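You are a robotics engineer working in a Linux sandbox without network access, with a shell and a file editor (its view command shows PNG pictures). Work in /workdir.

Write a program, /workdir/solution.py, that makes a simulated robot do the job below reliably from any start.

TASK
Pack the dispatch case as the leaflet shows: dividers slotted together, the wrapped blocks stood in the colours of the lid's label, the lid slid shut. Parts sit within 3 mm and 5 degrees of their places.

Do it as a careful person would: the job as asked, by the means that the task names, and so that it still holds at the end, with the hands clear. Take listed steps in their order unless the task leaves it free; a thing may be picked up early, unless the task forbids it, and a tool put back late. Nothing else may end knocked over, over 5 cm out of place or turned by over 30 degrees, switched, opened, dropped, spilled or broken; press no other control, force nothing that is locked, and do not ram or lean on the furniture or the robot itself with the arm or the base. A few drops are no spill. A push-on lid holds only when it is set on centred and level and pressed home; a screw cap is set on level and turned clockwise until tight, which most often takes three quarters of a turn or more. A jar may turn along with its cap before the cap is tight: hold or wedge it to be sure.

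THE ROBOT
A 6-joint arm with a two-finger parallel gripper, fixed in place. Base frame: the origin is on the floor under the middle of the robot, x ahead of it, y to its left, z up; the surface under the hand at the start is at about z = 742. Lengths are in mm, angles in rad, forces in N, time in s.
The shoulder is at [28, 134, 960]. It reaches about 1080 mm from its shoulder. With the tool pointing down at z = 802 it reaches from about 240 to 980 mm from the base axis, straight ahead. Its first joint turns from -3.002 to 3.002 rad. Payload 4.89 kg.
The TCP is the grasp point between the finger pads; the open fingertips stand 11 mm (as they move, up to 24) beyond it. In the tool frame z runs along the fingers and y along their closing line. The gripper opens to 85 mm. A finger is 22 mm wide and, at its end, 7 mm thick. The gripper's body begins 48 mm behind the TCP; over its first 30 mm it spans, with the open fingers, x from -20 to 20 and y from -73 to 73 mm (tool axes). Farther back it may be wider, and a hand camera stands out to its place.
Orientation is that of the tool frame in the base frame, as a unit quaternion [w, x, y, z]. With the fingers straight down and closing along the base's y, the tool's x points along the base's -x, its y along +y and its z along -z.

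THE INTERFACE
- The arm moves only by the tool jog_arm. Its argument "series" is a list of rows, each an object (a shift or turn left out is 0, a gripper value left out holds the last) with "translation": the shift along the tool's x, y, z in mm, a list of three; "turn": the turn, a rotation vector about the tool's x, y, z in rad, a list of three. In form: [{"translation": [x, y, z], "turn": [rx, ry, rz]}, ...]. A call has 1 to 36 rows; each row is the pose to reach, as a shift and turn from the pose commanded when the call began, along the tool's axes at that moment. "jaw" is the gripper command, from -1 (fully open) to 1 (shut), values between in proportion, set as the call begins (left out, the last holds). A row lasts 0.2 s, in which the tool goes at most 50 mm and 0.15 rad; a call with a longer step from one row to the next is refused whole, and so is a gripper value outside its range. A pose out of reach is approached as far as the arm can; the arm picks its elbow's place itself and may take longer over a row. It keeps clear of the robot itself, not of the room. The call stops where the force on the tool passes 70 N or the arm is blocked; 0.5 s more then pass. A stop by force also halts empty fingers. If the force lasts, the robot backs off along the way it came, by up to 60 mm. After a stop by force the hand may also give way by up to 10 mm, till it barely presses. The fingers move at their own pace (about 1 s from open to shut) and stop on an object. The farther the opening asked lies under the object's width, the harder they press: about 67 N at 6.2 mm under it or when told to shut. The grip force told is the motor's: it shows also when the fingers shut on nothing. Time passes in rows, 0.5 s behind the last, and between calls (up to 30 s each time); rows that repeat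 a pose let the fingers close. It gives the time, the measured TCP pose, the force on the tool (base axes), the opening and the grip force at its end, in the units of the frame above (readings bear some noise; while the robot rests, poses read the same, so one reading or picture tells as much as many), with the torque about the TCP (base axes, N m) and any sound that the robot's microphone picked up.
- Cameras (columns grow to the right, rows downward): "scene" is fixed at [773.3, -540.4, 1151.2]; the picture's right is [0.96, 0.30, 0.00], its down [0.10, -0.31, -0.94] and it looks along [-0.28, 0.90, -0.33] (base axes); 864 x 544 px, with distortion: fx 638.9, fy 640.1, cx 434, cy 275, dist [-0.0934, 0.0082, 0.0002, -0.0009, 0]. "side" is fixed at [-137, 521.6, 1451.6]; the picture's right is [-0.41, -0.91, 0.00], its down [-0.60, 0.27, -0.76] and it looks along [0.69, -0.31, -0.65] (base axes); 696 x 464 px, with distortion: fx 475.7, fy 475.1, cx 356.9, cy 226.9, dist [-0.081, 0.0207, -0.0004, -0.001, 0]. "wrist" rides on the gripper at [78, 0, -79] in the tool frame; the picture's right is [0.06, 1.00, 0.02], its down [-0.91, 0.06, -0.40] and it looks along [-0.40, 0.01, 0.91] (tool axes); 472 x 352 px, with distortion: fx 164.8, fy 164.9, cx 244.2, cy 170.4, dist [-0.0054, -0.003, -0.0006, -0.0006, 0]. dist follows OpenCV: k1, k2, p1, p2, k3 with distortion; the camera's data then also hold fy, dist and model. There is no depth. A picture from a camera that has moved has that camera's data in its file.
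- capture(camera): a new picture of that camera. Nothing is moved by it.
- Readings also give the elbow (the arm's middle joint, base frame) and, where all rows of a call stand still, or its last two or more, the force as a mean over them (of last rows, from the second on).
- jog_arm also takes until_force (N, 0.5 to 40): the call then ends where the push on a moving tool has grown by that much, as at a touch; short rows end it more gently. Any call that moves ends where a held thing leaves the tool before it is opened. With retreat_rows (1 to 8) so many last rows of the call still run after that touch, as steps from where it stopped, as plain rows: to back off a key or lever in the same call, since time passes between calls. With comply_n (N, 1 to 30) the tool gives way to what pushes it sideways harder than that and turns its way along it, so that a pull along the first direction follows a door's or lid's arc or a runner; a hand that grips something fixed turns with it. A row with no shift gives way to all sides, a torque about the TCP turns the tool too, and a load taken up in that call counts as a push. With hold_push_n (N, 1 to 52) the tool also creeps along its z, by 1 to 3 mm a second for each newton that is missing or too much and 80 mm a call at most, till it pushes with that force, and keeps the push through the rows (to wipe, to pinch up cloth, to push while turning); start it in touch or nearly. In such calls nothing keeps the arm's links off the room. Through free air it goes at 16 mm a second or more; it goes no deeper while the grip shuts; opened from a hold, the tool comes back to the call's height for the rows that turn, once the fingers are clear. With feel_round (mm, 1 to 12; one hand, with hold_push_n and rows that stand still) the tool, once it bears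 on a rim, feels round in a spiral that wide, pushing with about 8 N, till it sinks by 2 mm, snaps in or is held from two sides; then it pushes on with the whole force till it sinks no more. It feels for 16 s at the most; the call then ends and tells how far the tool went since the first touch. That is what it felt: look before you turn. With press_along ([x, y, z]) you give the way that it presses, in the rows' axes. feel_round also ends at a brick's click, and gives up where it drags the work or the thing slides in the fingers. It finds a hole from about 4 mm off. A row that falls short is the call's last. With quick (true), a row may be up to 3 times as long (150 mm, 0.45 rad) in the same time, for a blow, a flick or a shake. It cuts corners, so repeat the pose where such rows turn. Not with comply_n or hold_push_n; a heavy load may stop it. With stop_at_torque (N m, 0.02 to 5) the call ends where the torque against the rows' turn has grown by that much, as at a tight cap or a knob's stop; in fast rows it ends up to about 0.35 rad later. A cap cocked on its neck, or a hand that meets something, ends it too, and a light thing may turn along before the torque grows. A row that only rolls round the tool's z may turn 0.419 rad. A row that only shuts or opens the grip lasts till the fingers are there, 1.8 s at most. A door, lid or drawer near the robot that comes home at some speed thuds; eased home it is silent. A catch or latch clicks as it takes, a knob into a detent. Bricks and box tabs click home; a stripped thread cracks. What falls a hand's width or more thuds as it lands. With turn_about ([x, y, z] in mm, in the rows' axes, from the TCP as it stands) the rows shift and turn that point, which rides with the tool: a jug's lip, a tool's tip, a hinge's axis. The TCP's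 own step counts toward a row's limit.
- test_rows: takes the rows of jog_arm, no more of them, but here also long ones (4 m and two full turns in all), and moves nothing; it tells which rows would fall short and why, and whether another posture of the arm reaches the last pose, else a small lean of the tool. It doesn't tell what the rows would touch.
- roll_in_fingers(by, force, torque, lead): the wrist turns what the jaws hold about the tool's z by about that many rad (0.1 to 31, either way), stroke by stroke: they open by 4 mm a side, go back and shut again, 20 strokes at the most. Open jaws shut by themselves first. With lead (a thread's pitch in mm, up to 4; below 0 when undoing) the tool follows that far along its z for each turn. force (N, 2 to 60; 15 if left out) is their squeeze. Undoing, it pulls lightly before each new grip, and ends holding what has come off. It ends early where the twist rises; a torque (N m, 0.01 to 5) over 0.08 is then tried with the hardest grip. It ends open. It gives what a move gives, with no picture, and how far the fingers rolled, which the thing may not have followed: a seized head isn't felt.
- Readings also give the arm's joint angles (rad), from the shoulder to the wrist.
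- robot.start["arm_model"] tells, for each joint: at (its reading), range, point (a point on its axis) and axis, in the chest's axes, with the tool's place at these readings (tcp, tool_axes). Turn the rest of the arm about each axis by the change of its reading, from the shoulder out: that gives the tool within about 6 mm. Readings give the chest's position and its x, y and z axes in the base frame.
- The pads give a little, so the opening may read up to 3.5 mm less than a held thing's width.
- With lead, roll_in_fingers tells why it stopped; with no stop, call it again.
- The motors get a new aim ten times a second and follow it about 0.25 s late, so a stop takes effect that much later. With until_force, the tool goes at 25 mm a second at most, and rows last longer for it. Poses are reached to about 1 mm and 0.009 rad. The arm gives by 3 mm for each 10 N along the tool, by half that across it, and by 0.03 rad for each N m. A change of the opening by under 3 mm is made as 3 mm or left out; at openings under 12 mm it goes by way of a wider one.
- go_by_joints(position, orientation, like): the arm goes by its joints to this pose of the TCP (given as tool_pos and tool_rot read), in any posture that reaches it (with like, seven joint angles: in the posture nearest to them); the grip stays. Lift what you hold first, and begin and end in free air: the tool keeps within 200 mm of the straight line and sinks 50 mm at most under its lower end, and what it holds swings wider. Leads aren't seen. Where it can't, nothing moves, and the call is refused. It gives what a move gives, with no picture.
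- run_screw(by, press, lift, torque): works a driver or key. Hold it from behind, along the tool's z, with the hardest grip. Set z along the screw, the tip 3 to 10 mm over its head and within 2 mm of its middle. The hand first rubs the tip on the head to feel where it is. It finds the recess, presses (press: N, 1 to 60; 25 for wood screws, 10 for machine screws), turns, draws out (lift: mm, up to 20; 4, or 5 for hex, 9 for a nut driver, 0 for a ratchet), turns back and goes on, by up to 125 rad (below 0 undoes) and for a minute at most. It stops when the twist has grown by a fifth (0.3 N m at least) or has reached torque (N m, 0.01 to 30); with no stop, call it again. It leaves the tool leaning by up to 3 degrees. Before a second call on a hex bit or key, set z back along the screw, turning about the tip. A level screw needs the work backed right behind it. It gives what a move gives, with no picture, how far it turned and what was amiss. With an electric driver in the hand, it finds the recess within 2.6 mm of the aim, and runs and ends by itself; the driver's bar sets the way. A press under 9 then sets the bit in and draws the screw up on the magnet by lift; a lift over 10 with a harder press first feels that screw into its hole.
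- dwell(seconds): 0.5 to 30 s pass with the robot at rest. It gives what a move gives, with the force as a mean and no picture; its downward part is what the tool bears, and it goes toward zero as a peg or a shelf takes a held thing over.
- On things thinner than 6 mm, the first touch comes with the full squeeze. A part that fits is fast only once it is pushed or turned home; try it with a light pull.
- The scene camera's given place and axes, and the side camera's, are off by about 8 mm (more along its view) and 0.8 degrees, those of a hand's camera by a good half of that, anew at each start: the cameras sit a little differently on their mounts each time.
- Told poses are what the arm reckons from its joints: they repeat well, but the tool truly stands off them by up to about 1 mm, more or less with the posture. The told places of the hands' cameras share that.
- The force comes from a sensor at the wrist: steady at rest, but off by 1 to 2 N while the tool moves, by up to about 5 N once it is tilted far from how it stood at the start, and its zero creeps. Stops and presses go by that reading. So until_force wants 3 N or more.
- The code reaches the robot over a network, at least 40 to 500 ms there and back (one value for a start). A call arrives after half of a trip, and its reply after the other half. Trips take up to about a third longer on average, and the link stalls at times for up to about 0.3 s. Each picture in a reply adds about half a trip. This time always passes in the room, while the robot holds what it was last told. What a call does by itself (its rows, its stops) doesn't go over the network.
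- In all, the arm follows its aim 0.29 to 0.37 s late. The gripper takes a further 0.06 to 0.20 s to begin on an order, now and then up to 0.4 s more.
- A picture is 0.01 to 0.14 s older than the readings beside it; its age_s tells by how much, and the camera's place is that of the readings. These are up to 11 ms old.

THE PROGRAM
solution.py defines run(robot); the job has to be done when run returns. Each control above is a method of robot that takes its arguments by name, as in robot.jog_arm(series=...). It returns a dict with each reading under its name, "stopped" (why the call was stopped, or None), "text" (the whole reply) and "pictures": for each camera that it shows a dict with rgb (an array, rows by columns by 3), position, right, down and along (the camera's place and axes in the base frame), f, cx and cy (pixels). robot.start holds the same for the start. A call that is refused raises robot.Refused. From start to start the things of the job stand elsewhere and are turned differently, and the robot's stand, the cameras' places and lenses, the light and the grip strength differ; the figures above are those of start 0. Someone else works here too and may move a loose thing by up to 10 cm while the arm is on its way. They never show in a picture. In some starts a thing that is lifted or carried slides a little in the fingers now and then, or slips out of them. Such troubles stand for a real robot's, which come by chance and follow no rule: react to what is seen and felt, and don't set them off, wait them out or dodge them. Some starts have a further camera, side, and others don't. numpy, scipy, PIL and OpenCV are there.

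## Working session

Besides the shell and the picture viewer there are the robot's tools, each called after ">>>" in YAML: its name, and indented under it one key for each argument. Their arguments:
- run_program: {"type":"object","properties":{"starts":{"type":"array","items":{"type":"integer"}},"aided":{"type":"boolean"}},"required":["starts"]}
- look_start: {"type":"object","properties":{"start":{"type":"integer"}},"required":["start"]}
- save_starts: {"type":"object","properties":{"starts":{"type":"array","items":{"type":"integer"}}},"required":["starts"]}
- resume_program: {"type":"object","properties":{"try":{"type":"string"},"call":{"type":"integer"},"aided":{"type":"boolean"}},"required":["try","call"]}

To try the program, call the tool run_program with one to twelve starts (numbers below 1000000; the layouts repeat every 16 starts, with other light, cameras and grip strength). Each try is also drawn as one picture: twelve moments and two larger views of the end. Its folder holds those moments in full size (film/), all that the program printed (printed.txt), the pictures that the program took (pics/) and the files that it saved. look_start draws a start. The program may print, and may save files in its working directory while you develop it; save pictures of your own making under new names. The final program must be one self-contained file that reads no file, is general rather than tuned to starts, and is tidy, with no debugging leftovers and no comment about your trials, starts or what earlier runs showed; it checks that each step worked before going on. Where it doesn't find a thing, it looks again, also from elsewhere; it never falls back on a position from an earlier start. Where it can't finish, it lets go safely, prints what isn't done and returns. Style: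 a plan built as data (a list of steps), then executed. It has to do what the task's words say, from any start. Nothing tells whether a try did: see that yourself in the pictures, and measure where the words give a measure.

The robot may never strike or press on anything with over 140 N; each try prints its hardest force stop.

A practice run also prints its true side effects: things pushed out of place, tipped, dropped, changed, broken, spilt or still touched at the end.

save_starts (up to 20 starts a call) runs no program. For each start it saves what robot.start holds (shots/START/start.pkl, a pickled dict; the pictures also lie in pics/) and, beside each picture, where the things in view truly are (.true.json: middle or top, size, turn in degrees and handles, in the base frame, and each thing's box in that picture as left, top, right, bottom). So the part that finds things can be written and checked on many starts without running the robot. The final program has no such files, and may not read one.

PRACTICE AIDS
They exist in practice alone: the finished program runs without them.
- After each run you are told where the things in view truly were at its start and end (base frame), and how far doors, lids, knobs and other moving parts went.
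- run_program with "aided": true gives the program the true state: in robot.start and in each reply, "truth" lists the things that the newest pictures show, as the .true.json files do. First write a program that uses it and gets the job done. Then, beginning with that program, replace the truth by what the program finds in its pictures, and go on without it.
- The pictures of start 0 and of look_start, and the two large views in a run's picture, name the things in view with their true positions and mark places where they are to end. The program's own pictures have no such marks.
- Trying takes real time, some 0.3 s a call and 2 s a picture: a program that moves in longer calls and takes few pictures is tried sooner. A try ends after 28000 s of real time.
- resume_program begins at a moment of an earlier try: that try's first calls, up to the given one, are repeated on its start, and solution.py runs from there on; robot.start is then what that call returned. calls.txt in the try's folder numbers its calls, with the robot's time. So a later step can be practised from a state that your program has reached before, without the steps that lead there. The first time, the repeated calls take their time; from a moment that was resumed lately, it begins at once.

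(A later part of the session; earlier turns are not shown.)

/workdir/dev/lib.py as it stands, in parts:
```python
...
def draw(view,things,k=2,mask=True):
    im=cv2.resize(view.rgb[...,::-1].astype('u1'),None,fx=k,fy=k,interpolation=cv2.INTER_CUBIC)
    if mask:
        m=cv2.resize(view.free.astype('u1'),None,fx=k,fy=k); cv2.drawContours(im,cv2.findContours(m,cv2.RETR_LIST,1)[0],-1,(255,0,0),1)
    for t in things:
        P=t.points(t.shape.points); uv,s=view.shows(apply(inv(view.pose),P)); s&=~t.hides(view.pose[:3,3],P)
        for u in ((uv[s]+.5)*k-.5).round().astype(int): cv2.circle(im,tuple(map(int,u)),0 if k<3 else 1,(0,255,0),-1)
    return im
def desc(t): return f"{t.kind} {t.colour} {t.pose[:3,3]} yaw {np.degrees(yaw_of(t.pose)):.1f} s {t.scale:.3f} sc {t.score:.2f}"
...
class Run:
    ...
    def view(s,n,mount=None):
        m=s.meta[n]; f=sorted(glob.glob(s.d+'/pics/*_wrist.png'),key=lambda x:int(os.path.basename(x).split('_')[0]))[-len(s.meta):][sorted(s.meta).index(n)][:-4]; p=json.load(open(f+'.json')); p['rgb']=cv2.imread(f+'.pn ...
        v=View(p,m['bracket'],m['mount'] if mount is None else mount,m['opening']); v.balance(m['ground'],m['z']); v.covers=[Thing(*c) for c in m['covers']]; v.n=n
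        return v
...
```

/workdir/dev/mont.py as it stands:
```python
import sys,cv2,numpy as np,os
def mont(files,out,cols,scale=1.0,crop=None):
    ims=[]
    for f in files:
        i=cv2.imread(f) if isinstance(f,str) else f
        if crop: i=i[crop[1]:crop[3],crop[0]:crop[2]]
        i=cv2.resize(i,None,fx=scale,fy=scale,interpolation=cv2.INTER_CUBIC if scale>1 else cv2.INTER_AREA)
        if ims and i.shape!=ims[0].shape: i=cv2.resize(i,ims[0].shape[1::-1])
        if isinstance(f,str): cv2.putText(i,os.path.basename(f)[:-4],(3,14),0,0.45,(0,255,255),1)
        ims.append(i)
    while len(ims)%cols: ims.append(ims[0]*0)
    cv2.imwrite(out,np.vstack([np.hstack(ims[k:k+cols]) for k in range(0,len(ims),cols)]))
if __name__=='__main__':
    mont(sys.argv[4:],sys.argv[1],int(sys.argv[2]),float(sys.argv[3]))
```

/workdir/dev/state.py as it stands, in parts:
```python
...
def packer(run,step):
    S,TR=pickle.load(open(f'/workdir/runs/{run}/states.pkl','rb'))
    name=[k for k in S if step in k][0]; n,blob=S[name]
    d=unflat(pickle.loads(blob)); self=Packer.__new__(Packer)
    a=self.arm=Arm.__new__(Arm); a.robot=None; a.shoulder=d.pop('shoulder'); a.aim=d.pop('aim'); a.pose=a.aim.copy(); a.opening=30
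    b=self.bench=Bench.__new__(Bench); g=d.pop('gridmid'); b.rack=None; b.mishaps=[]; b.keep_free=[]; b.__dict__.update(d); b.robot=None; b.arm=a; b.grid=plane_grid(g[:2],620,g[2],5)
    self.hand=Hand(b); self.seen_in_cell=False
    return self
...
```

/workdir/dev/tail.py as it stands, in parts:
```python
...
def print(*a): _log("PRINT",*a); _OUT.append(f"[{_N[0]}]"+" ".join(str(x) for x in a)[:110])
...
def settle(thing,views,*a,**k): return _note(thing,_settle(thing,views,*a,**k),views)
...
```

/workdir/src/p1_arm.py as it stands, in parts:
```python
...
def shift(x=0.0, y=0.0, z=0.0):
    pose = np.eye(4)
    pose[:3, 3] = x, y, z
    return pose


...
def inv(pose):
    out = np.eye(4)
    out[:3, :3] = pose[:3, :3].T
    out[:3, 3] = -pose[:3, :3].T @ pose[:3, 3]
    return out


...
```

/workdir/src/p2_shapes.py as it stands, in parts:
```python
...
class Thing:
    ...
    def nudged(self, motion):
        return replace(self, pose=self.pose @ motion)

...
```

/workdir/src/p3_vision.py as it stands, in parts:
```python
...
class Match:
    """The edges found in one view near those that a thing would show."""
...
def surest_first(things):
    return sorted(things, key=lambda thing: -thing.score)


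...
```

```bash
cd /workdir && sed -n 351,700p src/p5_skills.py; cat src/p6_plan.py; cat dev/tail.py; cat build.sh
```

```text
        bench, self.left_at_case = self.bench, False
        for _ in range(8):
            parts = [part for part in bench.loose if (part.kind, part.colour) == (kind, colour)]
            parts = sorted(parts, key=lambda part: -part.score - part.fallen)[:wanted]
            if not parts:
                bench.missing.add(kind)
                raise Trouble("no such part is to be seen")
            parts = [part for part in parts if part.fallen and bench.over_case(part.centre)] or parts
            choice = self.best_grip([part for part in parts if part.fallen]) or self.best_grip(parts)
            if not choice:
                self.clear_way_to(*parts)
            elif self.take(*choice):
                if not (self.grip.rank or bench.held.fallen):
                    return
                self.set_down()
        raise Trouble("the hand can't get at the part")


# ---------------------------------------------------------------- packing the case

WIGGLES = ((0, 2, 0), (0, 2, 1), (0, 2, -1), (2, 3, 0), (-2, 3, 0), (3, 3, 1), (-3, 3, -1))  # along, across, twist


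class Packer:
    """The steps of the job and their checks. A step raises Trouble where it can't go on."""

    def __init__(self, robot):
        self.arm = Arm(robot)
        self.bench = Bench(robot, self.arm)
        self.hand = Hand(self.bench)
        self.seen_in_cell = False

    def place(self, x, y, z=FLOOR, yaw=0.0):
        """A pose in the case's frame, given in nominal sizes."""
        return shift(*np.multiply((x, y, z), self.bench.scale)) @ turn(z=yaw)

    def point_at(self, x, y, z, yaws):
        """Holds the shut fingers over a point of the case. Returns the pose in which they touch it, and a view."""
        bench = self.bench

        def contact(yaw):
            return bench.case.at(x, y, z) @ pointing_down(0, 0, fingertip(0), yaw)

        yaw = max(yaws, key=lambda yaw: self.hand.merit(shift(z=5) @ contact(yaw), 0))
        bench.travel(shift(z=RIM - z + 20) @ contact(yaw), jaw=1.0)
        view = bench.look()
        bench.check_case(view)
        return contact(yaw), view

    def feel(self, contact, margin, force):
        """Sets the fingers down and lifts them again. Returns how much higher than at `contact` they met something."""
        arm, above = self.arm, self.arm.aim[2, 3] - contact[2, 3]
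        near, beyond = shift(z=margin) @ contact, shift(z=-margin - 4) @ contact
        arm.move(shift(z=above - 8) @ contact, step=15)
        free = arm.follow(arm.path(arm.aim, near, 5) + arm.path(near, beyond, 1), until_force=force)
        error = arm.pose[2, 3] - contact[2, 3]
        arm.move_by((above - error) * UP, step=15)
        return -np.inf if free else error

    def look_round(self):
        self.bench.get_bearings()

    def rim_is_felt(self):
        """Feels whether the case's rim is where the pictures put it, and takes up the small error that is left."""
        if self.bench.heights is None:
            return False
        error = self.feel(self.point_at(WALL / 2 - CASE_X, 0, RIM, QUARTERS)[0], 8, 5)
        if abs(error) < 10:
            self.bench.raise_by(error)
        return abs(error) < 10

    # ---- bringing a part to its place

    def line_up(self, place):
        """Brings the held part to a pose in the case's frame, going by pictures that show both."""
        bench = self.bench
        for _ in range(4):
            view = bench.look()
            bench.check_case(view)
            seen = self.hand.check_held(view)
            held = bench.held if seen.kind == "block" else seen     # a block shows badly against the dark case
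            error = inv(view.tool) @ bench.case.pose @ place @ inv(held.pose)
            if self.arm.correct(error, step=4, rest=2, until_force=6) <= 1:
                return

    def hold_over(self, place, above):
        """Lines the held part up `above` its place, turned so that the hand has most room.

        Returns from how far above the place the part has to be let go, as the hand doesn't fit deep into the case.
        """
        bench = self.bench

        def tool(yaw, height):
            return bench.case.pose @ shift(z=height) @ place @ turn(z=yaw) @ inv(bench.held.pose)

        for drop in np.arange(1, 45, 1.5):
            merit, yaw = max((self.hand.merit(tool(yaw, drop), self.hand.release_opening()), yaw)
                             for yaw in np.arange(0, 2 * PI, SEARCHES[bench.held.kind][0]))
            if merit > 0:
                bench.travel(tool(yaw, above + 10))
                self.line_up(shift(z=above) @ place @ turn(z=yaw))
                return drop
        raise Trouble("the hand has no room at the case")

    # ---- dividers

    def work_down(self, goal, free):
        """Lowers the held divider to the goal. Where it bears on an edge, it is wiggled there till it sinks in."""
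        arm = self.arm
        for _ in range(5):
            pose = goal
            if not arm.move(goal, step=2.5, rest=2, until_force=8):
                pose = shift(z=max(0, round(arm.pose[2, 3] - goal[2, 3] - 2))) @ goal
                arm.move(pose, step=2, rest=2)
            for along, across, twist in WIGGLES:
                if arm.force[2] - free < 2:
                    break
                sweep = [0, 0.5, 1, 0.5, 0, -0.5, -1, -0.5, 0]
                arm.follow([pose @ shift(along, across * k) @ turn(z=twist * LEAST_TURN) for k in sweep] + [pose] * 3)
            if arm.force[2] - free >= 2 or not self.hand.holding():
                return False
            if pose[2, 3] - goal[2, 3] < 0.5:
                return True
        return False

    def slot_divider(self, kind, x, y, yaw):
        bench, arm = self.bench, self.arm
        self.hand.fetch(kind, next(iter(TONES[kind])), bench.wanted(kind))
        rim, sill = (np.array([RIM, SILL]) - FLOOR) * bench.scale
        above = rim + SAG + 2
        drop = self.hold_over(self.place(x, y, yaw=yaw), above)
        start, free = arm.aim, arm.force[2]
        goals = [shift(z=round(height - above)) @ start for height in (rim - 3, sill - 3, drop)]
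        if not all(self.work_down(goal, free) for goal in goals) and arm.pose[2, 3] > goals[-1][2, 3] + 8:
            arm.move(start, step=5, until_force=10)
            raise Trouble("the divider doesn't go in")
        self.hand.let_go()
        arm.move(start, step=12)

    def divider_is_seated(self, kind, x, y, yaw):
        """Looks whether the divider is in its grooves, presses it home with the fingertips and feels its height."""
        bench = self.bench
        divider = Thing(kind, self.place(x, y, yaw=yaw), bench.scale)
        contact, view = self.point_at(x, y, FLOOR + DIVIDER_TOP, (yaw, yaw + PI))
        seated = divider.moved(bench.case.pose)
        dropped_in = [part for part in bench.loose if seated.distances(part.outline()).min() < 3]
        if any(seated.distances(part.outline()).max() > 5 for part in dropped_in):
            return False
        if settle(replace(seated, fallen=bool(dropped_in)), [view], (0, 1, 0, 0, 0, 0, 0), (2.5, 1.5)).score < 0.28:
            return False
        for force in (8, 20):
            proud = self.feel(contact, 4, force)
            if not 2 < proud < 20:
                break
        if abs(proud) <= 2:
            bench.packed.append(divider)
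            bench.forget(*dropped_in)
        return divider in bench.packed

    # ---- blocks

    def stand_block(self, column, row):
        bench, arm = self.bench, self.arm
        colour = bench.label[column, row]
        wanted = list(bench.label.values()).count(colour) - sum(part.colour == colour for part in bench.packed)
        self.hand.fetch("block", colour, wanted)
        above = (RIM - FLOOR) * bench.scale + 4
        drop = self.hold_over(self.place(column * PITCH, row * PITCH), above)
        start = arm.aim
        arm.move_by((drop - above) * UP, step=3, until_force=5)
        if start[2, 3] - arm.pose[2, 3] < above - drop - 6 or self.hand.check_held(bench.look()).score < 0.26:
            arm.move(start, step=10)
            raise Trouble("the block doesn't go in")
        self.hand.let_go()
        self.seen_in_cell = True
        arm.move(shift(z=8) @ start, step=12, rest=1)

    def block_is_in(self, column, row):
        """Looks at the cell: from three sides, unless the block was just seen going in."""
        bench = self.bench
        if not self.hand.left_at_case:
            return False
        sure, self.seen_in_cell = self.seen_in_cell, False
        block = Thing("block", self.place(column * PITCH, row * PITCH), bench.scale, colour=bench.label[column, row])
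        cell = block.moved(bench.case.pose).xy
        views = [bench.look()] if sure else [bench.look_from(cell, 150, roll) for roll in (-1.6, 0, 1.6)]
        bench.check_case(views[-1])
        seen = settle(block.moved(bench.case.pose), views, (2, 2, 0, 0, 0, 0.1, 0))
        off = np.abs((inv(bench.case.pose @ block.pose) @ seen.pose)[:2, 3]).max()
        if seen.score > 0.25 if sure else seen.score > 0.42 and off < 3:
            bench.packed.append(block)
        return block in bench.packed

    # ---- the lid

    def lid_place(self, gap=0.0):
        """The lid's pose in the case's frame when it is `gap` from shut."""
        return shift(x=gap) @ self.place(WALL - CASE_X + LID_X, 0, (SILL + LIP - BOARD) / 2)

    def lid_at(self, gap):
        return self.bench.model("lid").moved(self.bench.case.pose @ self.lid_place(gap))

    def gap_of(self, lid):
        return (inv(self.lid_at(0).pose) @ lid.pose)[0, 3]

    @property
    def full_gap(self):
        """How far the lid is from shut when it lies just before its grooves."""
        return (2 * CASE_X - WALL) * self.bench.scale + 4

    def knob_grips(self, gaps, yaws):
        """The grips on the lid's knob that the hand has room for at these gaps, each with its merit."""
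        for lean, yaw in product(LEANS[:5], yaws):
            grip = self.hand.upright_grip("lid", yaw, lean)
            merit = min(self.hand.merit(self.lid_at(gap).at(z=3) @ grip.pose, 40, self.bench.lid) for gap in gaps)
            if merit > 0:
                yield grip, merit * (2 - np.cos(yaw)) / (1 + 6 * abs(lean))

    def entering_grips(self):
        bench = self.bench
        if bench.clearance(self.lid_at(self.full_gap).outline(), bench.case, bench.lid) > 8:
            yield from self.knob_grips((self.full_gap, LID_X), QUARTERS)

    def lid_has_room(self):
        return any(self.entering_grips()) and any(self.knob_grips((LID_X, 0), QUARTERS[1::2]))

    def take_lid(self):
        hand, lid = self.hand, self.bench.lid
        if not lid:
            raise Trouble("the lid is not to be seen")
        options = [(merit * hand.merit(twin.pose @ grip.pose, 40, lid), twin, grip)
                   for twin, (grip, merit) in product(self.bench.right_way_round(lid), self.entering_grips())]
        if not any(merit > 0 for merit, *_ in options):
            hand.clear_way_to(lid)
            raise Trouble("the hand had no room at the lid")
        hand.take(lid, *max(options, key=lambda option: option[0])[1:])

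    def held_lid_gap(self):
        view = self.bench.look()
        self.bench.check_case(view, 0.45)
        return self.gap_of(self.hand.check_held(view).moved(view.tool))

    def find_grooves(self):
        """Brings the held lid's edge into its grooves. Returns what the upward force read while the lid hung free."""
        bench, arm = self.bench, self.arm
        bench.travel(self.lid_at(self.full_gap).at(z=30) @ inv(bench.held.pose))
        for z in (0, 0.8, -0.8, 1.6, -1.6):
            self.line_up(shift(z=z) @ self.lid_place(self.full_gap))
            start, free, entered = arm.aim, arm.force[2], False
            try:
                arm.move_by(-12 * bench.case.pose[:3, 0], step=1.5, rest=3, until_force=4)
                entered = self.held_lid_gap() < self.full_gap - 8
            finally:
                if not entered:
                    arm.move(start, step=5, rest=1)
            if entered:
                return free
        raise Trouble("the lid doesn't go into its grooves")

    def enter_lid(self):
        """Takes the lid by its knob and slides it half way in, giving way where the grooves bear it up or down."""
        bench, arm = self.bench, self.arm
        if not self.lid_has_room():
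            bench.survey()
        if not self.lid_has_room():
            self.hand.draw_case(self.lid_has_room)
        self.take_lid()
        free = self.find_grooves()
        try:
            for stroke in (10, 20, 20, 25):
                give = np.clip(round((arm.force[2] - free) / 2.4), -1, 1)
                arm.move_by(give * UP - stroke * bench.case.pose[:3, 0], step=5, rest=3, until_force=6)
            if not self.hand.holding():
                raise Trouble("the lid has slipped out of the fingers")
        finally:
            self.hand.let_go(wider=4)
            arm.move_by(40 * UP, step=10)

    def lid_gap(self):
        """Looks how far the lid is from shut; infinitely far if it doesn't lie in its grooves."""
        bench = self.bench
        view = bench.look_from(bench.case.at(x=20)[:2, 3], CRUISE)
        bench.find_case([view], bench.case.xy, 100)
        seen = best_fit(map(self.lid_at, range(0, 140, 7)), [view], (5, 2, 2, 0.02, 0.03, 0.03, 0))
        off = np.linalg.norm((seen.pose - self.lid_at(self.gap_of(seen)).pose)[:3, 3])
        return self.gap_of(seen) if seen.score > 0.6 and off < 3 + self.gap_of(seen) / 20 else np.inf

    def lid_is_in(self):
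        return self.lid_gap() < self.full_gap

    def push_lid(self):
        """Pushes the lid home by its knob with one finger: lying loose in its grooves, it can't bind."""
        bench, arm, gap = self.bench, self.arm, self.lid_gap()
        grips = list(self.knob_grips((gap, 0), QUARTERS[1::2])) if gap < self.full_gap else []
        if not grips:
            raise Trouble("the lid can't be pushed")
        grip, room = max(grips, key=lambda option: option[1])[0], HOLDS["lid"].room
        start, near, home = (self.lid_at(x).at(z=3) @ grip.pose for x in (gap, min(gap, 5) - room / 2, -1.5 - room / 2))
        bench.travel(shift(z=25) @ start, jaw=jaw_command(grip.width + room))
        if arm.move(start, step=4, until_force=4):
            arm.follow(arm.path(start, near, 5) + arm.path(near, home, 1) + [home], until_force=8)
        arm.move_by(3 * bench.case.pose[:3, 0])
        arm.move_by(30 * UP, step=10)

    def lid_is_shut(self):
        return self.lid_gap() < 2

    # ---- when something has gone wrong

    def get_clear(self):
        """Lifts the hand clear, and notes a part that is no longer in it."""
        bench = self.bench
        bench.rise()
        if bench.held and not self.hand.holding():
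            bench.missing.add(bench.held.kind)
            bench.note_mishap(self.hand.taken_at)
            self.hand.let_go()
        bench.note_mishap(self.arm.pose[:2, 3])

    def recover(self, attempt):
        """Looks at everything afresh, and sets a held part down to be taken anew."""
        self.get_clear()
        if self.bench.heights is not None:
            self.bench.survey(wide=attempt % 2 == 0)
        if self.bench.held:
            self.hand.set_down()

    def give_up(self):
        """Sets down what the hand still holds, and lifts the hand clear."""
        for _ in range(3):
            with suppress(Trouble):
                self.get_clear()
                if self.bench.held:
                    self.hand.set_down()
                return self.bench.rise()


# ---------------------------------------------------------------- the job

ATTEMPTS = 8


def plan():
    """The leaflet's steps in its order, each as (name, action, check, their arguments)."""
    divider, block = (Packer.slot_divider, Packer.divider_is_seated), (Packer.stand_block, Packer.block_is_in)
    steps = [("find the parts and read the label", Packer.look_round, Packer.rim_is_felt, ())]
    steps += [(f"slot in long divider {n}", *divider, ("long", 0, y * PITCH, 0))
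              for n, y in enumerate((0.5, -0.5), 1)]
    steps += [(f"slot in short divider {n}", *divider, ("short", x * PITCH, 0, PI / 2))
              for n, x in enumerate((-1, 0, 1), 1)]
    steps += [(f"stand block {n} of row {m}", *block, (column, row))
              for m, row in enumerate(ROWS, 1) for n, column in enumerate(COLUMNS, 1)]
    return steps + [("enter the lid in its grooves", Packer.enter_lid, Packer.lid_is_in, ()),
                    ("slide the lid shut", Packer.push_lid, Packer.lid_is_shut, ())]


def carry_out(packer, name, action, check, arguments):
    """Does a step and checks it; after a mishap, takes stock and tries again. Returns whether it is done."""
    for attempt in range(ATTEMPTS):
        try:
            if attempt:
                packer.recover(attempt)
                if check(packer, *arguments):
                    return True
            action(packer, *arguments)
            if check(packer, *arguments):
                return True
            print(f"{name}: the check failed")
        except Trouble as trouble:
            print(f"{name}: {trouble}")
    return False


def run(robot):
    packer, steps = Packer(robot), plan()
    for index, step in enumerate(steps):
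        if not carry_out(packer, *step):
            packer.give_up()
            print("Not done:", "; ".join(name for name, *_ in steps[index:]))
            return
    print("The case is packed and shut.")


# ======== development logging
import sys as _sys, time as _time, pickle as _pickle, builtins as _b, traceback as _tb
np.set_printoptions(precision=2, suppress=True, linewidth=200)
_L=[]; _FITS=[]; _N=[0]; _TR={}; _VIEWS={}; _B=[None]; _OUT=[]; _STATES={}; _TRUTHS={}
def _log(*a): _L.append(f"[{_N[0]}] "+" ".join(str(x) for x in a))
def print(*a): _log("PRINT",*a); _OUT.append(f"[{_N[0]}]"+" ".join(str(x) for x in a)[:110])
class _Robot:
    def __init__(s,r): s.r=r; s.last=None; s.start=r.start; s.Refused=r.Refused; s.truth(r.start)
    def truth(s,o,jaw=False):
        for t in o.get('truth') or []:
            p=np.array(t['centre'],float); old=_TR.setdefault(t['name'],[])
            if not any(np.linalg.norm(p-q)<2.5 and abs(y-t.get('yaw',0))<2.5 for q,y in old):
                old.append((p,t.get('yaw',0))); _log("TRUTH",t['name'],t['centre'],t.get('yaw'),t.get('foot_top_z'))
        b=_B[0]
        if o.get('truth'): _TRUTHS[_N[0]]=o['truth']
        if b is not None and b.held and o.get('truth') and 'tool_pos' in o and not jaw:
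            w,x,y,z=o['tool_rot']; T=shift(*o['tool_pos']); T[:3,:3]=Rotation.from_quat([x,y,z,w]).as_matrix()
            c=b.held.points((0,0,b.held.shape.top/2))
            ts=[(apply(inv(T),t['centre'])-c,t) for t in o['truth'] if b.held.kind in t['name']]
            if ts:
                d,t=min(ts,key=lambda a:np.linalg.norm(a[0]))
                if s.last is None: s.last=(d,t['tilt']); s.mine=np.linalg.norm(d)<10; s.mine and _log('INHAND',d,t['tilt'])
                elif s.mine and (np.linalg.norm(d-s.last[0])>2.3 or abs(t['tilt']-s.last[1])>2): s.last=(d,t['tilt']); _log('SLID',b.held.kind,d.round(1),t['tilt'])
        elif 'tool_pos' in o: s.last=None
    def __getattr__(s,n):
        def call(**k):
            o=getattr(s.r,n)(**k); _N[0]+=1; s.truth(o,'jaw' in k)
            if n=='dwell': _log('dwell',o['gripper_force'])
            elif n!='capture':
                f=_sys._getframe(1)
                while f.f_code.co_name in ('follow','move','move_by','jaws','_follow'): f=f.f_back
                snd=[x for x in o['text'].split('\n') if 'sound' in x.lower() or 'reach' in x.lower() or 'thud' in x.lower() or 'click' in x.lower()]
                _log(f.f_code.co_name,f.f_lineno,len(k.get('series',[])),{a:round(b,2) if isinstance(b,float) else b for a,b in k.items() if a!='series'} or '','t',o['time'],o['tool_pos'],'F',o.get('mean force',o['ft_force']),'T',o['torque'],'op',o['opening'],o['gripper_force'],o['stopped'] or '',snd or '')
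            return o
        return call
_settle=settle
def best_fit(guesses,views,*how):
    g=list(guesses); r=max((_settle(x,views,*how) for x in g),key=lambda t:t.score,default=None)
    return r and _note(g[0],r,views)
def settle(thing,views,*a,**k): return _note(thing,_settle(thing,views,*a,**k),views)
def _note(thing,r,views):
    f=_sys._getframe(2)
    while f.f_code.co_name in ('<genexpr>','<listcomp>','best_fit','refit'): f=f.f_back
    if len(views)<=4 and f.f_code.co_name not in('find_lid','bear_out'):
        d=inv(thing.pose)@r.pose
        _log('  fit',f.f_code.co_name,r.kind,r.colour,r.pose[:3,3],round(np.degrees(yaw_of(r.pose)),1),'d',d[:3,3],(rotvec(d)*1000).round(0),'sc',round(r.score,2))
        for v in views: _FITS.append((getattr(v,'n',0),r.kind,r.pose,r.scale,r.score,f.f_code.co_name,r.colour,r.fallen))
    return r
_feel=Packer.feel
def _fl(self,*a):
    r=_feel(self,*a); _log('PRINT','proud',round(r,1)); return r
Packer.feel=_fl
_gap=Packer.lid_gap
def _gp(self):
    r=_gap(self); _log('PRINT','lid',round(r,1)); return r
Packer.lid_gap=_gp
_cor=Arm.correct
def _co(self,e,**k):
    _log('error',e[:3,3],rotvec(e)*1000); return _cor(self,e,**k)
Arm.correct=_co
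_look=Bench.look
def _lk(self,*a,**k):
    v=_look(self,*a,**k); v.n=_N[0]; _B[0]=self
    _VIEWS[v.n]=dict(opening=self.arm.opening,mount=self.mount.copy(),bracket=self.bracket,ground=self.ground,z=self.z,by=_sys._getframe(1).f_code.co_name,
        covers=[(c.kind,c.pose.copy(),c.scale,c.score,c.colour,c.fallen) for c in v.covers])
    return v
Bench.look=_lk
_stock=Bench.take_stock
def _ts(self,*a,**k):
    t=_time.process_time(); r=_stock(self,*a,**k)
    _log('STOCK',round(_time.process_time()-t,1),'z',round(self.z,1),'scale',round(self.scale,3),'mount',self.mount[:3,3],rotvec(self.mount)*1000)
    for t in filter(None,[self.case,self.leaflet,self.rack]+self.loose): _log('    ',t.kind,t.colour,t.pose[:3,3],round(np.degrees(yaw_of(t.pose)),1),round(t.pose[2,2],2),round(t.score,2))
    return r
Bench.take_stock=_ts
def _flat(x):
    if isinstance(x,Thing): return ('THING',dict(x.__dict__))
    if isinstance(x,list): return [_flat(y) for y in x]
    if isinstance(x,dict): return {k:_flat(v) for k,v in x.items()}
    return x
_plan=plan
def plan():
    def wrap_(name,act):
        def f(*a):
            _log('=====',name); p=a[0]
            _STATES.setdefault(name,(_N[0],_pickle.dumps(_flat({k:v for k,v in p.bench.__dict__.items() if k not in('robot','arm','grid')}|{'shoulder':p.arm.shoulder,'aim':p.arm.aim,'gridmid':None if p.bench.grid is None else p.bench.grid[124,124]}))))
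            return act(*a)
        return f
    return [(n,wrap_(n,a),*g) for n,a,*g in _plan()]
_run=run
def run(robot):
    try: _run(_Robot(robot))
    except Exception: _log(_tb.format_exc()); _OUT.append(_tb.format_exc()[-600:])
    finally:
        open('log.txt','w').write("\n".join(_L)+"\n"); _pickle.dump((_VIEWS,_FITS),open('views.pkl','wb')); _pickle.dump((_STATES,_TRUTHS),open('states.pkl','wb'))
        _b.print("\n".join(_OUT[-1:]),'cpu',round(_time.process_time()))
#!/bin/bash
cd /workdir; if [ "$1" = final ]; then cat src/p*.py > solution.py; else cat src/p*.py dev/tail.py $1 > solution.py; fi; python3 -c "import solution" && wc -l solution.py
```

```bash
cd /workdir && ls; ls runs 2>/dev/null | tail -20; ls dev; cat dev/state.py; cat dev/show.py; cat dev/t26.py
```

```text
build.sh
dev
old
pics
runs
shots
solution.py
src
start0
030_start2
030_start3
030_start5
031_start3
031_start37
031_start4
031_start6
031_start70
031_start8
032_start2000
032_start2017
032_start2034
032_start2051
032_start2068
032_start2085
032_start2102
032_start2119
033_start2068
033_start2102
033_start2119
a.png
b.png
base.py
blk.sh
c.png
cal.pkl
calls.py
cam.py
col.pkl
col.py
col2.py
col3.py
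col4.py
colplot.py
drop.py
e1.py
e2.py
e3.py
e4.py
e5.py
e6.py
e7.py
ed.py
ends.py
evalu.py
first6.py
ims.pkl
inj.sh
leaf.png
lg.sh
lib.py
lint.py
m_scene0.png
m_scene1.png
m_scene2.png
m_scene3.png
m_side0.png
m_side1.png
m_side2.png
m_side3.png
m_wrist0.png
m_wrist1.png
m_wrist2.png
m_wrist3.png
meas.py
mkresume.py
mont.py
o1.txt
o2.txt
show.py
slips.sh
state.py
stats.py
sum.sh
t1.py
t10.py
t11.py
t12.py
t13.py
t14.py
t15.py
t16.py
t17.py
t18.py
t19.py
t2.py
t20.py
t21.py
t22.py
t23.py
t24.py
t25.py
t26.py
t3.py
t4.py
t5.py
t6.py
t7.py
t8.py
t9.py
tail.py
x1.py
from lib import *
def unflat(x):
    if isinstance(x,tuple) and x and x[0]=='THING': return Thing(**x[1])
    if isinstance(x,list): return [unflat(y) for y in x]
    if isinstance(x,dict): return {k:unflat(v) for k,v in x.items()}
    return x
def packer(run,step):
    S,TR=pickle.load(open(f'/workdir/runs/{run}/states.pkl','rb'))
    name=[k for k in S if step in k][0]; n,blob=S[name]
    d=unflat(pickle.loads(blob)); self=Packer.__new__(Packer)
    a=self.arm=Arm.__new__(Arm); a.robot=None; a.shoulder=d.pop('shoulder'); a.aim=d.pop('aim'); a.pose=a.aim.copy(); a.opening=30
    b=self.bench=Bench.__new__(Bench); g=d.pop('gridmid'); b.rack=None; b.mishaps=[]; b.keep_free=[]; b.__dict__.update(d); b.robot=None; b.arm=a; b.grid=plane_grid(g[:2],620,g[2],5)
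    self.hand=Hand(b); self.seen_in_cell=False
    return self
def topmap(b,extra=(),k=3):
    im=cv2.applyColorMap(np.uint8(b.heights*1.7),cv2.COLORMAP_BONE); im=cv2.resize(im,None,fx=k,fy=k,interpolation=cv2.INTER_NEAREST)
    for ts,c in ((b.things(),(0,255,0)),(extra,(0,0,255))):
        for t in ts:
            P=t.outline() if isinstance(t,Thing) else t
            for u in (((P[:,:2]-b.grid[0,0,:2])/5+.5)*k).astype(int): cv2.circle(im,tuple(map(int,u)),0,c,-1)
    return im[::-1]
from lib import *
# show.py k cols crop run:n,n ...
k=int(sys.argv[1]); cols=int(sys.argv[2]); crop=int(sys.argv[3]); ims=[]
for a in sys.argv[4:]:
    name,ns=a.split(':'); R=Run(name)
    for n in map(int,ns.split(',')):
        v=R.view(n); im=draw(v,R.things(n) or v.covers,k,False)
        if crop:
            c=v.pixels(apply(inv(v.pose)@v.tool,(25,0,45))); x=int(np.clip(c[0]-crop,0,472-2*crop)); y=int(np.clip(c[1]-crop,0,352-2*crop))
            im=im[y*k:(y+2*crop)*k,x*k:(x+2*crop)*k].copy()
        cv2.putText(im,f'{name[9:]}:{n}',(3,14),0,.5,(0,255,255),1); ims.append(im)
mont(ims,'/workdir/dev/a.png',cols)
from state import *
for name in ('031_start6','031_start70','024_start22'):
    P=packer(name,'enter the lid' if '031' in name else 'lid'); b=P.bench; start=b.case.pose.copy(); piv=shift(*b.case.centre)
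    print(name,b.leaflet.pose[:2,3],np.degrees(yaw_of(b.leaflet.pose)),b.leaflet.scale)
    for yaw in (-0.48,-0.4,-0.3,0.3,0.4,0.48):
        for m in sorted(product(range(-70,71,10),repeat=2),key=lambda m:np.hypot(*m)):
            b.case.pose=piv@shift(*m)@turn(z=yaw)@inv(piv)@start
            if P.lid_has_room(): print('  ',yaw,m); break
    b.case.pose=start; t=time.process_time()
    grips=[P.hand.upright_grip("case", yaw, x=WALL / 2 - CASE_X) for yaw in QUARTERS[1::2]]
    goal,g=P.hand.roomier_place(b.case,grips,(0,-0.25,0.25,-0.45,0.45),P.lid_has_room); print('PLAN',(goal-start)[:2,3],yaw_of(inv(start)@goal),time.process_time()-t)
```

```bash
cd /workdir && cat dev/lib.py; cat dev/ed.py; cat dev/lg.sh; cat dev/sum.sh; ls runs | wc -l; ls runs | head -100 | tr '\n' ' '; df -h . | tail -1; nproc
```

```text
import glob,sys,time,pickle
sys.path.insert(0,'/workdir/dev')
for f in sorted(glob.glob('/workdir/src/p*.py')): exec(compile(open(f).read(),f,'exec'))
from mont import mont
np.set_printoptions(precision=2,suppress=True,linewidth=200)
def draw(view,things,k=2,mask=True):
    im=cv2.resize(view.rgb[...,::-1].astype('u1'),None,fx=k,fy=k,interpolation=cv2.INTER_CUBIC)
    if mask:
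        m=cv2.resize(view.free.astype('u1'),None,fx=k,fy=k); cv2.drawContours(im,cv2.findContours(m,cv2.RETR_LIST,1)[0],-1,(255,0,0),1)
    for t in things:
        P=t.points(t.shape.points); uv,s=view.shows(apply(inv(view.pose),P)); s&=~t.hides(view.pose[:3,3],P)
        for u in ((uv[s]+.5)*k-.5).round().astype(int): cv2.circle(im,tuple(map(int,u)),0 if k<3 else 1,(0,255,0),-1)
    return im
def desc(t): return f"{t.kind} {t.colour} {t.pose[:3,3]} yaw {np.degrees(yaw_of(t.pose)):.1f} s {t.scale:.3f} sc {t.score:.2f}"
def load7(s):
    C=pickle.load(open('/workdir/dev/cal.pkl','rb'))
    T,log=pickle.load(open(f'/workdir/runs/007_start{s}/data.pkl','rb'))
    mount,lp,cp,sc=C[s]; br=inv(log[0][2])@told_pose(log[0][1])
    V=[View(p,br,mount,op) for tag,p,tool,op,aim in log]
    lid,case=Thing('lid',lp,sc),Thing('case',cp,sc)
    ring=lid.points([[(*(unit(a)*(115,95)),0) for a in np.linspace(0,2*PI,60)]])
    g=np.median(np.vstack([t[k] for t,k in (v.tones(ring) for v in V[:1]+V[10:14])]),0)
    for v in V: v.balance(g,cp[2,3]); v.covers=[case]
    return T,V,lid,case
import json,os
class Run:
    def __init__(s,name):
        s.d=f'/workdir/runs/{name}'; s.meta,s.fits=pickle.load(open(s.d+'/views.pkl','rb'))
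    def view(s,n,mount=None):
        m=s.meta[n]; f=sorted(glob.glob(s.d+'/pics/*_wrist.png'),key=lambda x:int(os.path.basename(x).split('_')[0]))[-len(s.meta):][sorted(s.meta).index(n)][:-4]; p=json.load(open(f+'.json')); p['rgb']=cv2.imread(f+'.png')[...,::-1]
        v=View(p,m['bracket'],m['mount'] if mount is None else mount,m['opening']); v.balance(m['ground'],m['z']); v.covers=[Thing(*c) for c in m['covers']]; v.n=n
        return v
    def things(s,n): return [Thing(k,p,sc,score,*r) for m,k,p,sc,score,by,*r in s.fits if m==n]
    def by(s,*names): return [n for n,m in s.meta.items() if m['by'] in names]
def sub(path, old, new):
    s=open(path).read(); assert s.count(old)==1,(path,old,s.count(old)); open(path,'w').write(s.replace(old,new))
def between(path, a, b, new):
    s=open(path).read(); i=s.index(a); j=s.index(b,i) if b else len(s); open(path,'w').write(s[:i]+new+s[j:])
P1,P2,P3,P4,P5,P6=['/workdir/src/'+n for n in 'p1_arm.py p2_shapes.py p3_vision.py p4_bench.py p5_skills.py p6_plan.py'.split()]
TAIL='/workdir/dev/tail.py'
#!/bin/bash
# lg.sh run from to [pattern]
awk -v a=$2 -v b=$3 '{n=substr($1,2)+0; if(n>=a&&n<=b)print}' /workdir/runs/$1/log.txt | grep -E "${4:-.}" | sed -E "s/ t [0-9.]+//; s/: the force on the tool changed.*/ touch/; s/until_force/uf/; s/  +/ /g; s/, /,/g" | cut -c1-${5:-170}
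#!/bin/bash
for d in /workdir/runs/$1*; do echo -n "$(basename $d): "; grep -E "PRINT|Error" $d/log.txt | grep -vE "proud -?0|wiggle" | sed 's/ PRINT//' | cut -c1-${2:-110} | tr '\n' ';'; echo " wiggles $(grep -c 'PRINT wiggle' $d/log.txt)"; done
116
002_start8 003_start9 004_start9 006_start10 006_start3 006_start6 006_start8 007_start0 007_start1 007_start10 007_start13 007_start3 007_start6 007_start7 007_start8 008_start0 008_start1 008_start4 008_start7 009_start0 010_start13 011_start0 011_start1 011_start4 011_start7 012_start0 013_start0 014_start0 015_start0 016_start0 017_start4 017_start7 018_start0 018_start1 018_start4 018_start7 019_start10 019_start11 019_start2 019_start3 019_start5 019_start6 019_start8 019_start9 020_start24 020_start8 021_start8 022_start35 022_start37 022_start6 022_start8 023_start12 023_start35 023_start6 023_start8 024_start12 024_start22 024_start35 024_start8 025_start0 025_start1 025_start13 025_start14 025_start4 025_start7 026_start37 026_start4 026_start6 026_start8 027_start18 027_start19 027_start21 027_start26 027_start27 027_start31 027_start41 027_start70 028_start0 028_start1 028_start10 028_start2 028_start3 028_start5 028_start7 028_start9 029_start0 029_start1 029_start10 029_start2 029_start3 029_start5 029_start7 029_start9 030_start0 030_start10 030_start11 030_start2 030_start3 030_start5 031_start3 /dev/vda        252G  6.2G   75G   8% /
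2
```

```bash
cd /workdir && for r in runs/0{2[4-9],3[0-3]}_*; do [ -f $r/log.txt ] && echo "$(basename $r) $(( ${r##*start} % 16 )) $(grep -E '^\[[0-9]+\] +leaflet' $r/log.txt | head -3 | sed 's/ \+/ /g' | tr '\n' '|')"; done | sort -k2 -n | cut -c1-220
```

```text
025_start0 0 [32] leaflet [697.45 450.86 742.32] -40.0 1.0 0.8|
028_start0 0 [32] leaflet [697.47 450.8 742.39] -40.0 1.0 0.79|[92] leaflet [697.38 450.62 741.68] -40.0 1.0 0.74|[161] leaflet [697.44 450.62 741.68] -40.0 1.0 0.73|
029_start0 0 [32] leaflet [697.37 450.72 744.05] -40.1 1.0 0.76|[68] leaflet [697.73 450.68 741.8 ] -40.0 1.0 0.77|[139] leaflet [697.6 450.46 741.8 ] -40.0 1.0 0.74|
030_start0 0 [32] leaflet [697.4 450.74 744.05] -40.1 1.0 0.76|[83] leaflet [697.71 450.57 741.78] -40.1 1.0 0.75|[125] leaflet [697.68 450.54 741.78] -40.0 1.0 0.78|
025_start1 1 [32] leaflet [114.97 773.87 750.56] -0.0 1.0 0.84|
028_start1 1 [32] leaflet [115.13 773.99 749.74] -0.1 1.0 0.82|[112] leaflet [116.32 773.98 749.01] 0.1 1.0 0.84|[202] leaflet [116.33 773.91 749.01] 0.2 1.0 0.85|
029_start1 1 [32] leaflet [115.02 773.97 749.69] -0.0 1.0 0.83|[307] leaflet [116.3 773.74 749.12] 0.1 1.0 0.85|[606] leaflet [116.32 773.88 749.12] 0.0 1.0 0.84|
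027_start18 2 [32] leaflet [198.9 907.36 736.92] 2.0 1.0 0.88|
028_start2 2 [32] leaflet [197.46 907.76 738.55] 1.9 1.0 0.79|[76] leaflet [197.63 907.79 736.71] 1.9 1.0 0.76|[169] leaflet [197.59 907.7 736.71] 1.9 1.0 0.79|
029_start2 2 [32] leaflet [197.52 907.69 738.72] 1.9 1.0 0.79|[164] leaflet [197.81 907.45 736.64] 2.0 1.0 0.76|[217] leaflet [197.75 908.02 736.64] 1.8 1.0 0.79|
030_start2 2 [32] leaflet [197.44 908.06 737.78] 1.9 1.0 0.79|[67] leaflet [197.57 907.88 736.69] 1.9 1.0 0.78|[139] leaflet [197.58 907.83 736.69] 2.0 1.0 0.77|
024_start35 3 [32] leaflet [260.67 915.3 745.91] -8.4 1.0 0.8|[763] leaflet [290.61 910.79 747.41] -8.4 1.0 0.82|[811] leaflet [290.7 910.96 747.41] -8.4 1.0 0.8|
027_start19 3 [32] leaflet [291.7 909.77 746.12] -8.5 1.0 0.81|
028_start3 3 [32] leaflet [291.11 908.83 746.64] -8.5 1.0 0.8|[92] leaflet [291.45 908.68 746.35] -8.4 1.0 0.77|[161] leaflet [291.34 908.8 746.35] -8.5 1.0 0.78|
029_start3 3 [32] leaflet [291.33 908.83 746.62] -8.5 1.0 0.78|[84] leaflet [291.31 908.83 746.43] -8.4 1.0 0.78|[281] leaflet [291.32 908.68 746.43] -8.4 1.0 0.76|
030_start3 3 [32] leaflet [291.43 908.66 745.9 ] -8.5 1.0 0.79|[85] leaflet [291.48 908.67 746.24] -8.5 1.0 0.76|[194] leaflet [291.35 908.75 746.24] -8.5 1.0 0.76|
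031_start3 3 [32] leaflet [291.27 908.73 746.88] -8.5 1.0 0.78|
025_start4 4 [32] leaflet [253.27 762.28 743.72] -1.6 1.0 0.78|[65] leaflet [253.25 762.4 744.28] -1.6 1.0 0.81|
026_start4 4 [32] leaflet [253.14 762.28 745.34] -1.6 1.0 0.78|[177] leaflet [253.18 762.4 744.6 ] -1.6 1.0 0.81|
031_start4 4 [32] leaflet [253.12 762.36 743.73] -1.6 1.0 0.79|[53] leaflet [253.65 762.45 743.73] -1.6 1.0 0.72|[108] leaflet [253.64 762.39 744.58] -1.6 1.0 0.73|
033_start2068 4 [32] leaflet [254.35 762.88 746.11] -1.6 1.0 0.8|
026_start37 5 [32] leaflet [444.93 889.21 742.69] 0.6 1.0 0.75|[88] leaflet [444.55 889.19 742.76] 0.6 1.0 0.75|
027_start21 5 [32] leaflet [444.71 888.85 741.97] 0.6 1.0 0.84|
028_start5 5 [32] leaflet [444.99 888.94 743.57] 0.6 1.0 0.73|[53] leaflet [444.15 889.12 743.57] 0.6 1.0 0.78|[97] leaflet [444.72 889.26 743.38] 0.6 1.0 0.78|
029_start5 5 [32] leaflet [444.82 889.26 742.43] 0.6 1.0 0.76|[145] leaflet [444.48 889.3 743.17] 0.6 1.0 0.75|[268] leaflet [444.48 889.34 743.17] 0.6 1.0 0.76|
030_start5 5 [32] leaflet [445.13 889.1 742.74] 0.6 1.0 0.78|[84] leaflet [444.21 889.23 743.16] 0.6 1.0 0.76|[132] leaflet [444.8 890.22 743.16] 0.7 1.0 0.83|
031_start37 5 [32] leaflet [444.96 889.25 741.78] 0.6 1.0 0.73|[111] leaflet [444.4 889.26 742.73] 0.6 1.0 0.74|
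024_start22 6 [32] leaflet [135.49 783.31 746.83] -2.6 1.0 0.84|[53] leaflet [133.4 783.54 746.83] -2.6 1.0 0.87|[107] leaflet [133.72 783.49 746.66] -2.7 1.0 0.86|
026_start6 6 [32] leaflet [133.61 784.17 746.49] -2.6 1.0 0.91|
027_start70 6 [32] leaflet [126.35 782.7 747.8 ] -2.6 1.0 0.86|[141] leaflet [132.48 782.3 746.72] -2.6 1.0 0.85|[180] leaflet [133.24 782.17 746.72] -2.4 1.0 0.84|
031_start6 6 [32] leaflet [133.46 784.3 747.48] -2.6 1.0 0.92|[157] leaflet [133.47 784.16 746.78] -2.6 1.0 0.91|[681] leaflet [133.54 784.13 746.78] -2.7 1.0 0.9|
031_start70 6 [32] leaflet [137.13 782.14 746.94] -2.6 1.0 0.87|[154] leaflet [132.76 782.07 746.94] -2.5 1.0 0.84|[218] leaflet [132.65 782.25 746.94] -2.6 1.0 0.86|
033_start2102 6 [32] leaflet [113.62 783.72 747.13] -2.6 1.0 0.86|[650] leaflet [100.93 784.16 746.52] -2.7 1.0 0.87|[711] leaflet [142.34 811.57 746.52] 4.0 1.0 0.83|
025_start7 7 [32] leaflet [705.18 503.61 731.94] -39.8 1.0 0.86|
028_start7 7 [32] leaflet [704.92 503.57 733.74] -39.8 1.0 0.88|[75] leaflet [705.03 503.44 732.44] -39.8 1.0 0.88|[113] leaflet [705.01 504.04 732.44] -39.7 1.0 0.87|
029_start7 7 [32] leaflet [705.09 503.63 731.95] -39.8 1.0 0.87|[84] leaflet [705.11 503.37 732.31] -39.7 1.0 0.86|[181] leaflet [705.06 503.5 732.31] -39.8 1.0 0.87|
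033_start2119 7 [32] leaflet [679.97 524.99 732.66] -39.7 1.0 0.72|
024_start8 8 [32] leaflet [721.26 292.3 734.02] -87.1 1.0 0.85|
026_start8 8 [32] leaflet [721.33 292.25 734.52] -87.1 1.0 0.86|[66] leaflet [721.4 292.08 734.69] -87.1 1.0 0.84|[87] leaflet [720.14 292.43 734.69] -86.8 1.0 0.59|
031_start8 8 [32] leaflet [719.47 327.11 734.21] -87.0 1.0 0.86|[87] leaflet [721.2 292.28 734.82] -87.0 1.0 0.86|[179] leaflet [721.14 292.22 734.82] -87.0 1.0 0.86|
027_start41 9 [32] leaflet [185.97 895.88 739.7 ] -5.0 1.0 0.78|[119] leaflet [185.8 895.93 740.06] -5.0 1.0 0.76|
028_start9 9 [32] leaflet [186.01 895.56 741.56] -5.0 1.0 0.82|[93] leaflet [217.17 892.87 739.94] -5.0 1.0 0.81|[139] leaflet [217.37 892.94 739.94] -4.9 1.0 0.81|
029_start9 9 [32] leaflet [186. 895.53 741.31] -5.1 1.0 0.82|[84] leaflet [217.13 892.86 739.94] -5.0 1.0 0.8|[129] leaflet [217.29 893.12 739.94] -5.0 1.0 0.82|
027_start26 10 [32] leaflet [313.17 861.03 737.39] 2.8 1.0 0.77|
028_start10 10 [32] leaflet [313.46 860.5 739.17] 2.9 1.0 0.84|[93] leaflet [313.43 860.62 738.4 ] 2.9 1.0 0.84|[153] leaflet [313.45 860.59 738.4 ] 2.9 1.0 0.87|
029_start10 10 [32] leaflet [313.35 860.5 738.28] 2.9 1.0 0.84|[146] leaflet [313.44 860.58 738.43] 2.9 1.0 0.85|[198] leaflet [313.44 860.53 738.43] 2.9 1.0 0.86|
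030_start10 10 [32] leaflet [313.41 860.37 740.48] 2.9 1.0 0.85|[84] leaflet [313.44 860.45 738.44] 2.9 1.0 0.87|[148] leaflet [313.39 860.42 738.44] 2.9 1.0 0.86|
027_start27 11 [32] leaflet [687.92 447.3 735.44] -46.8 1.0 0.84|[148] leaflet [710.81 422.83 733.56] -46.8 1.0 0.82|[413] leaflet [710.86 422.81 733.56] -46.7 1.0 0.87|
030_start11 11 [32] leaflet [711.91 424.11 735.09] -46.8 1.0 0.84|[85] leaflet [711.94 424.1 734.43] -46.8 1.0 0.84|[148] leaflet [711.78 424.02 734.43] -46.8 1.0 0.82|
024_start12 12 [32] leaflet [614.76 557.72 732.83] -37.0 1.0 0.88|
025_start13 13 [32] leaflet [291.51 915.48 734.84] 5.3 1.0 0.89|
025_start14 14 [32] leaflet [659.51 493.99 749.2 ] -49.8 1.0 0.8|
027_start31 15 [32] leaflet [291.25 928.46 740.01] -1.1 1.0 0.82|
```

```bash
cd /workdir/dev && cat > t27.py <<'E'
from state import *
name=sys.argv[1]; R=Run(name); P=packer(name,'long divider 1'); b=P.bench
print(desc(b.leaflet))
ns=[n for n in sorted(R.meta) if n<=32][-9:]
mont([draw(R.view(n),[b.leaflet],1,False) for n in ns],'/workdir/dev/a.png',3)
E
python3 t27.py 033_start2102
```

```text
leaflet  [113.62 783.72 746.52] yaw -2.6 s 1.010 sc 0.86
```

View /workdir/dev/a.png

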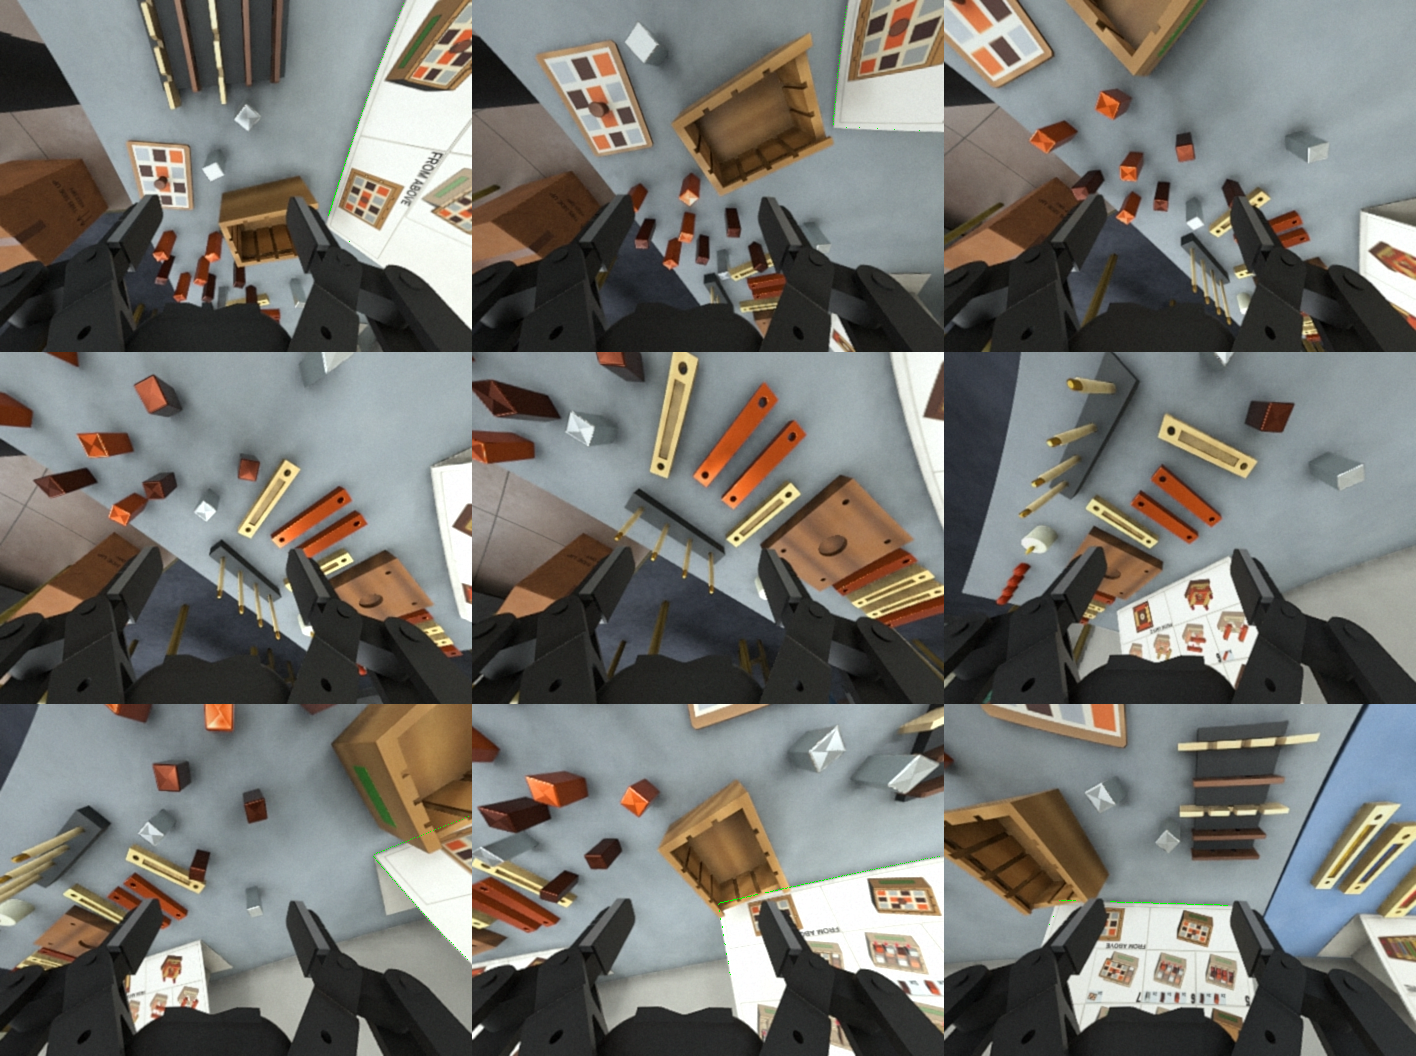

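```bash
cd /workdir/dev && cat > t27.py <<'E'
from state import *
ims=[]
for name,at in (('033_start2102',650),('029_start9',32),('033_start2119',32),('031_start8',32)):
    R=Run(name); P=packer(name,'long divider 1'); b=P.bench
    print(name,desc(b.leaflet))
    V=[R.view(n) for n in [n for n in sorted(R.meta) if n<=at][-9:]]
    foot=b.leaflet
    fits=[settle(g,V,(30, 8, 0, 0, 0, 0.04, 0.1), (16, 10, 6, 3, 1.5)) for g in [foot]+[replace(foot.nudged(shift(x=a)),scale=s) for a,s in product((-70,-35,0,35,70),(0.87,1.0))]]
    for f in surest_first(fits):
        x=(inv(foot.pose)@f.pose)[0,3]; n=sum(Match(v,f,v.pose,1.5).share.sum() for v in V)
        print('   ',round(x-220*f.scale),round(x+220*f.scale),round(f.score,3),round(n),round(n*f.score))
    best=surest_first(fits)[0]
    ims+=[draw(V[k],[best],1,False) for k in (1,7,8)]
mont(ims,'/workdir/dev/a.png',3)
E
python3 t27.py
```

```text
033_start2102 leaflet  [113.62 783.72 746.52] yaw -2.6 s 1.010 sc 0.86
    -185 160 0.87 404 352
    -185 222 0.849 434 369
    -185 222 0.849 434 369
    -185 222 0.849 434 369
    -212 159 0.841 385 324
    -283 159 0.789 342 270
    -283 159 0.789 342 269
    -257 117 0.736 369 272
    -185 242 0.718 437 313
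    -119 245 0.688 483 332
    -119 291 0.603 488 294
029_start9 leaflet  [186.   895.53 739.94] yaw -5.1 s 0.775 sc 0.82
    -173 169 0.711 674 479
    -173 229 0.703 695 488
    -173 229 0.703 695 488
    -173 164 0.701 680 477
    -200 229 0.584 666 389
    -97 229 0.566 782 443
    -213 164 0.564 618 349
    -263 164 0.564 566 319
    -173 267 0.543 733 398
    -265 126 0.523 586 306
    -276 160 0.514 564 290
033_start2119 leaflet  [679.97 524.99 732.56] yaw -39.7 s 0.835 sc 0.72
    -187 181 0.63 751 473
    -187 181 0.63 751 473
    -187 249 0.62 758 470
    -187 249 0.619 758 469
    -209 249 0.517 727 376
    -107 249 0.507 836 424
    -249 181 0.499 656 327
    -177 283 0.483 778 376
    -220 161 0.464 702 326
    -265 117 0.452 640 289
    -308 137 0.446 600 268
031_start8 leaflet  [719.47 327.11 734.82] yaw -87.0 s 0.874 sc 0.86
    -191 193 0.881 609 536
    -191 193 0.881 609 536
    -191 263 0.875 618 541
    -191 215 0.851 559 475
    -161 263 0.848 643 545
    -183 216 0.847 564 477
    -105 263 0.799 743 594
    -265 193 0.773 574 444
    -229 146 0.71 643 457
    -299 146 0.649 604 392
    -292 125 0.643 594 382
```

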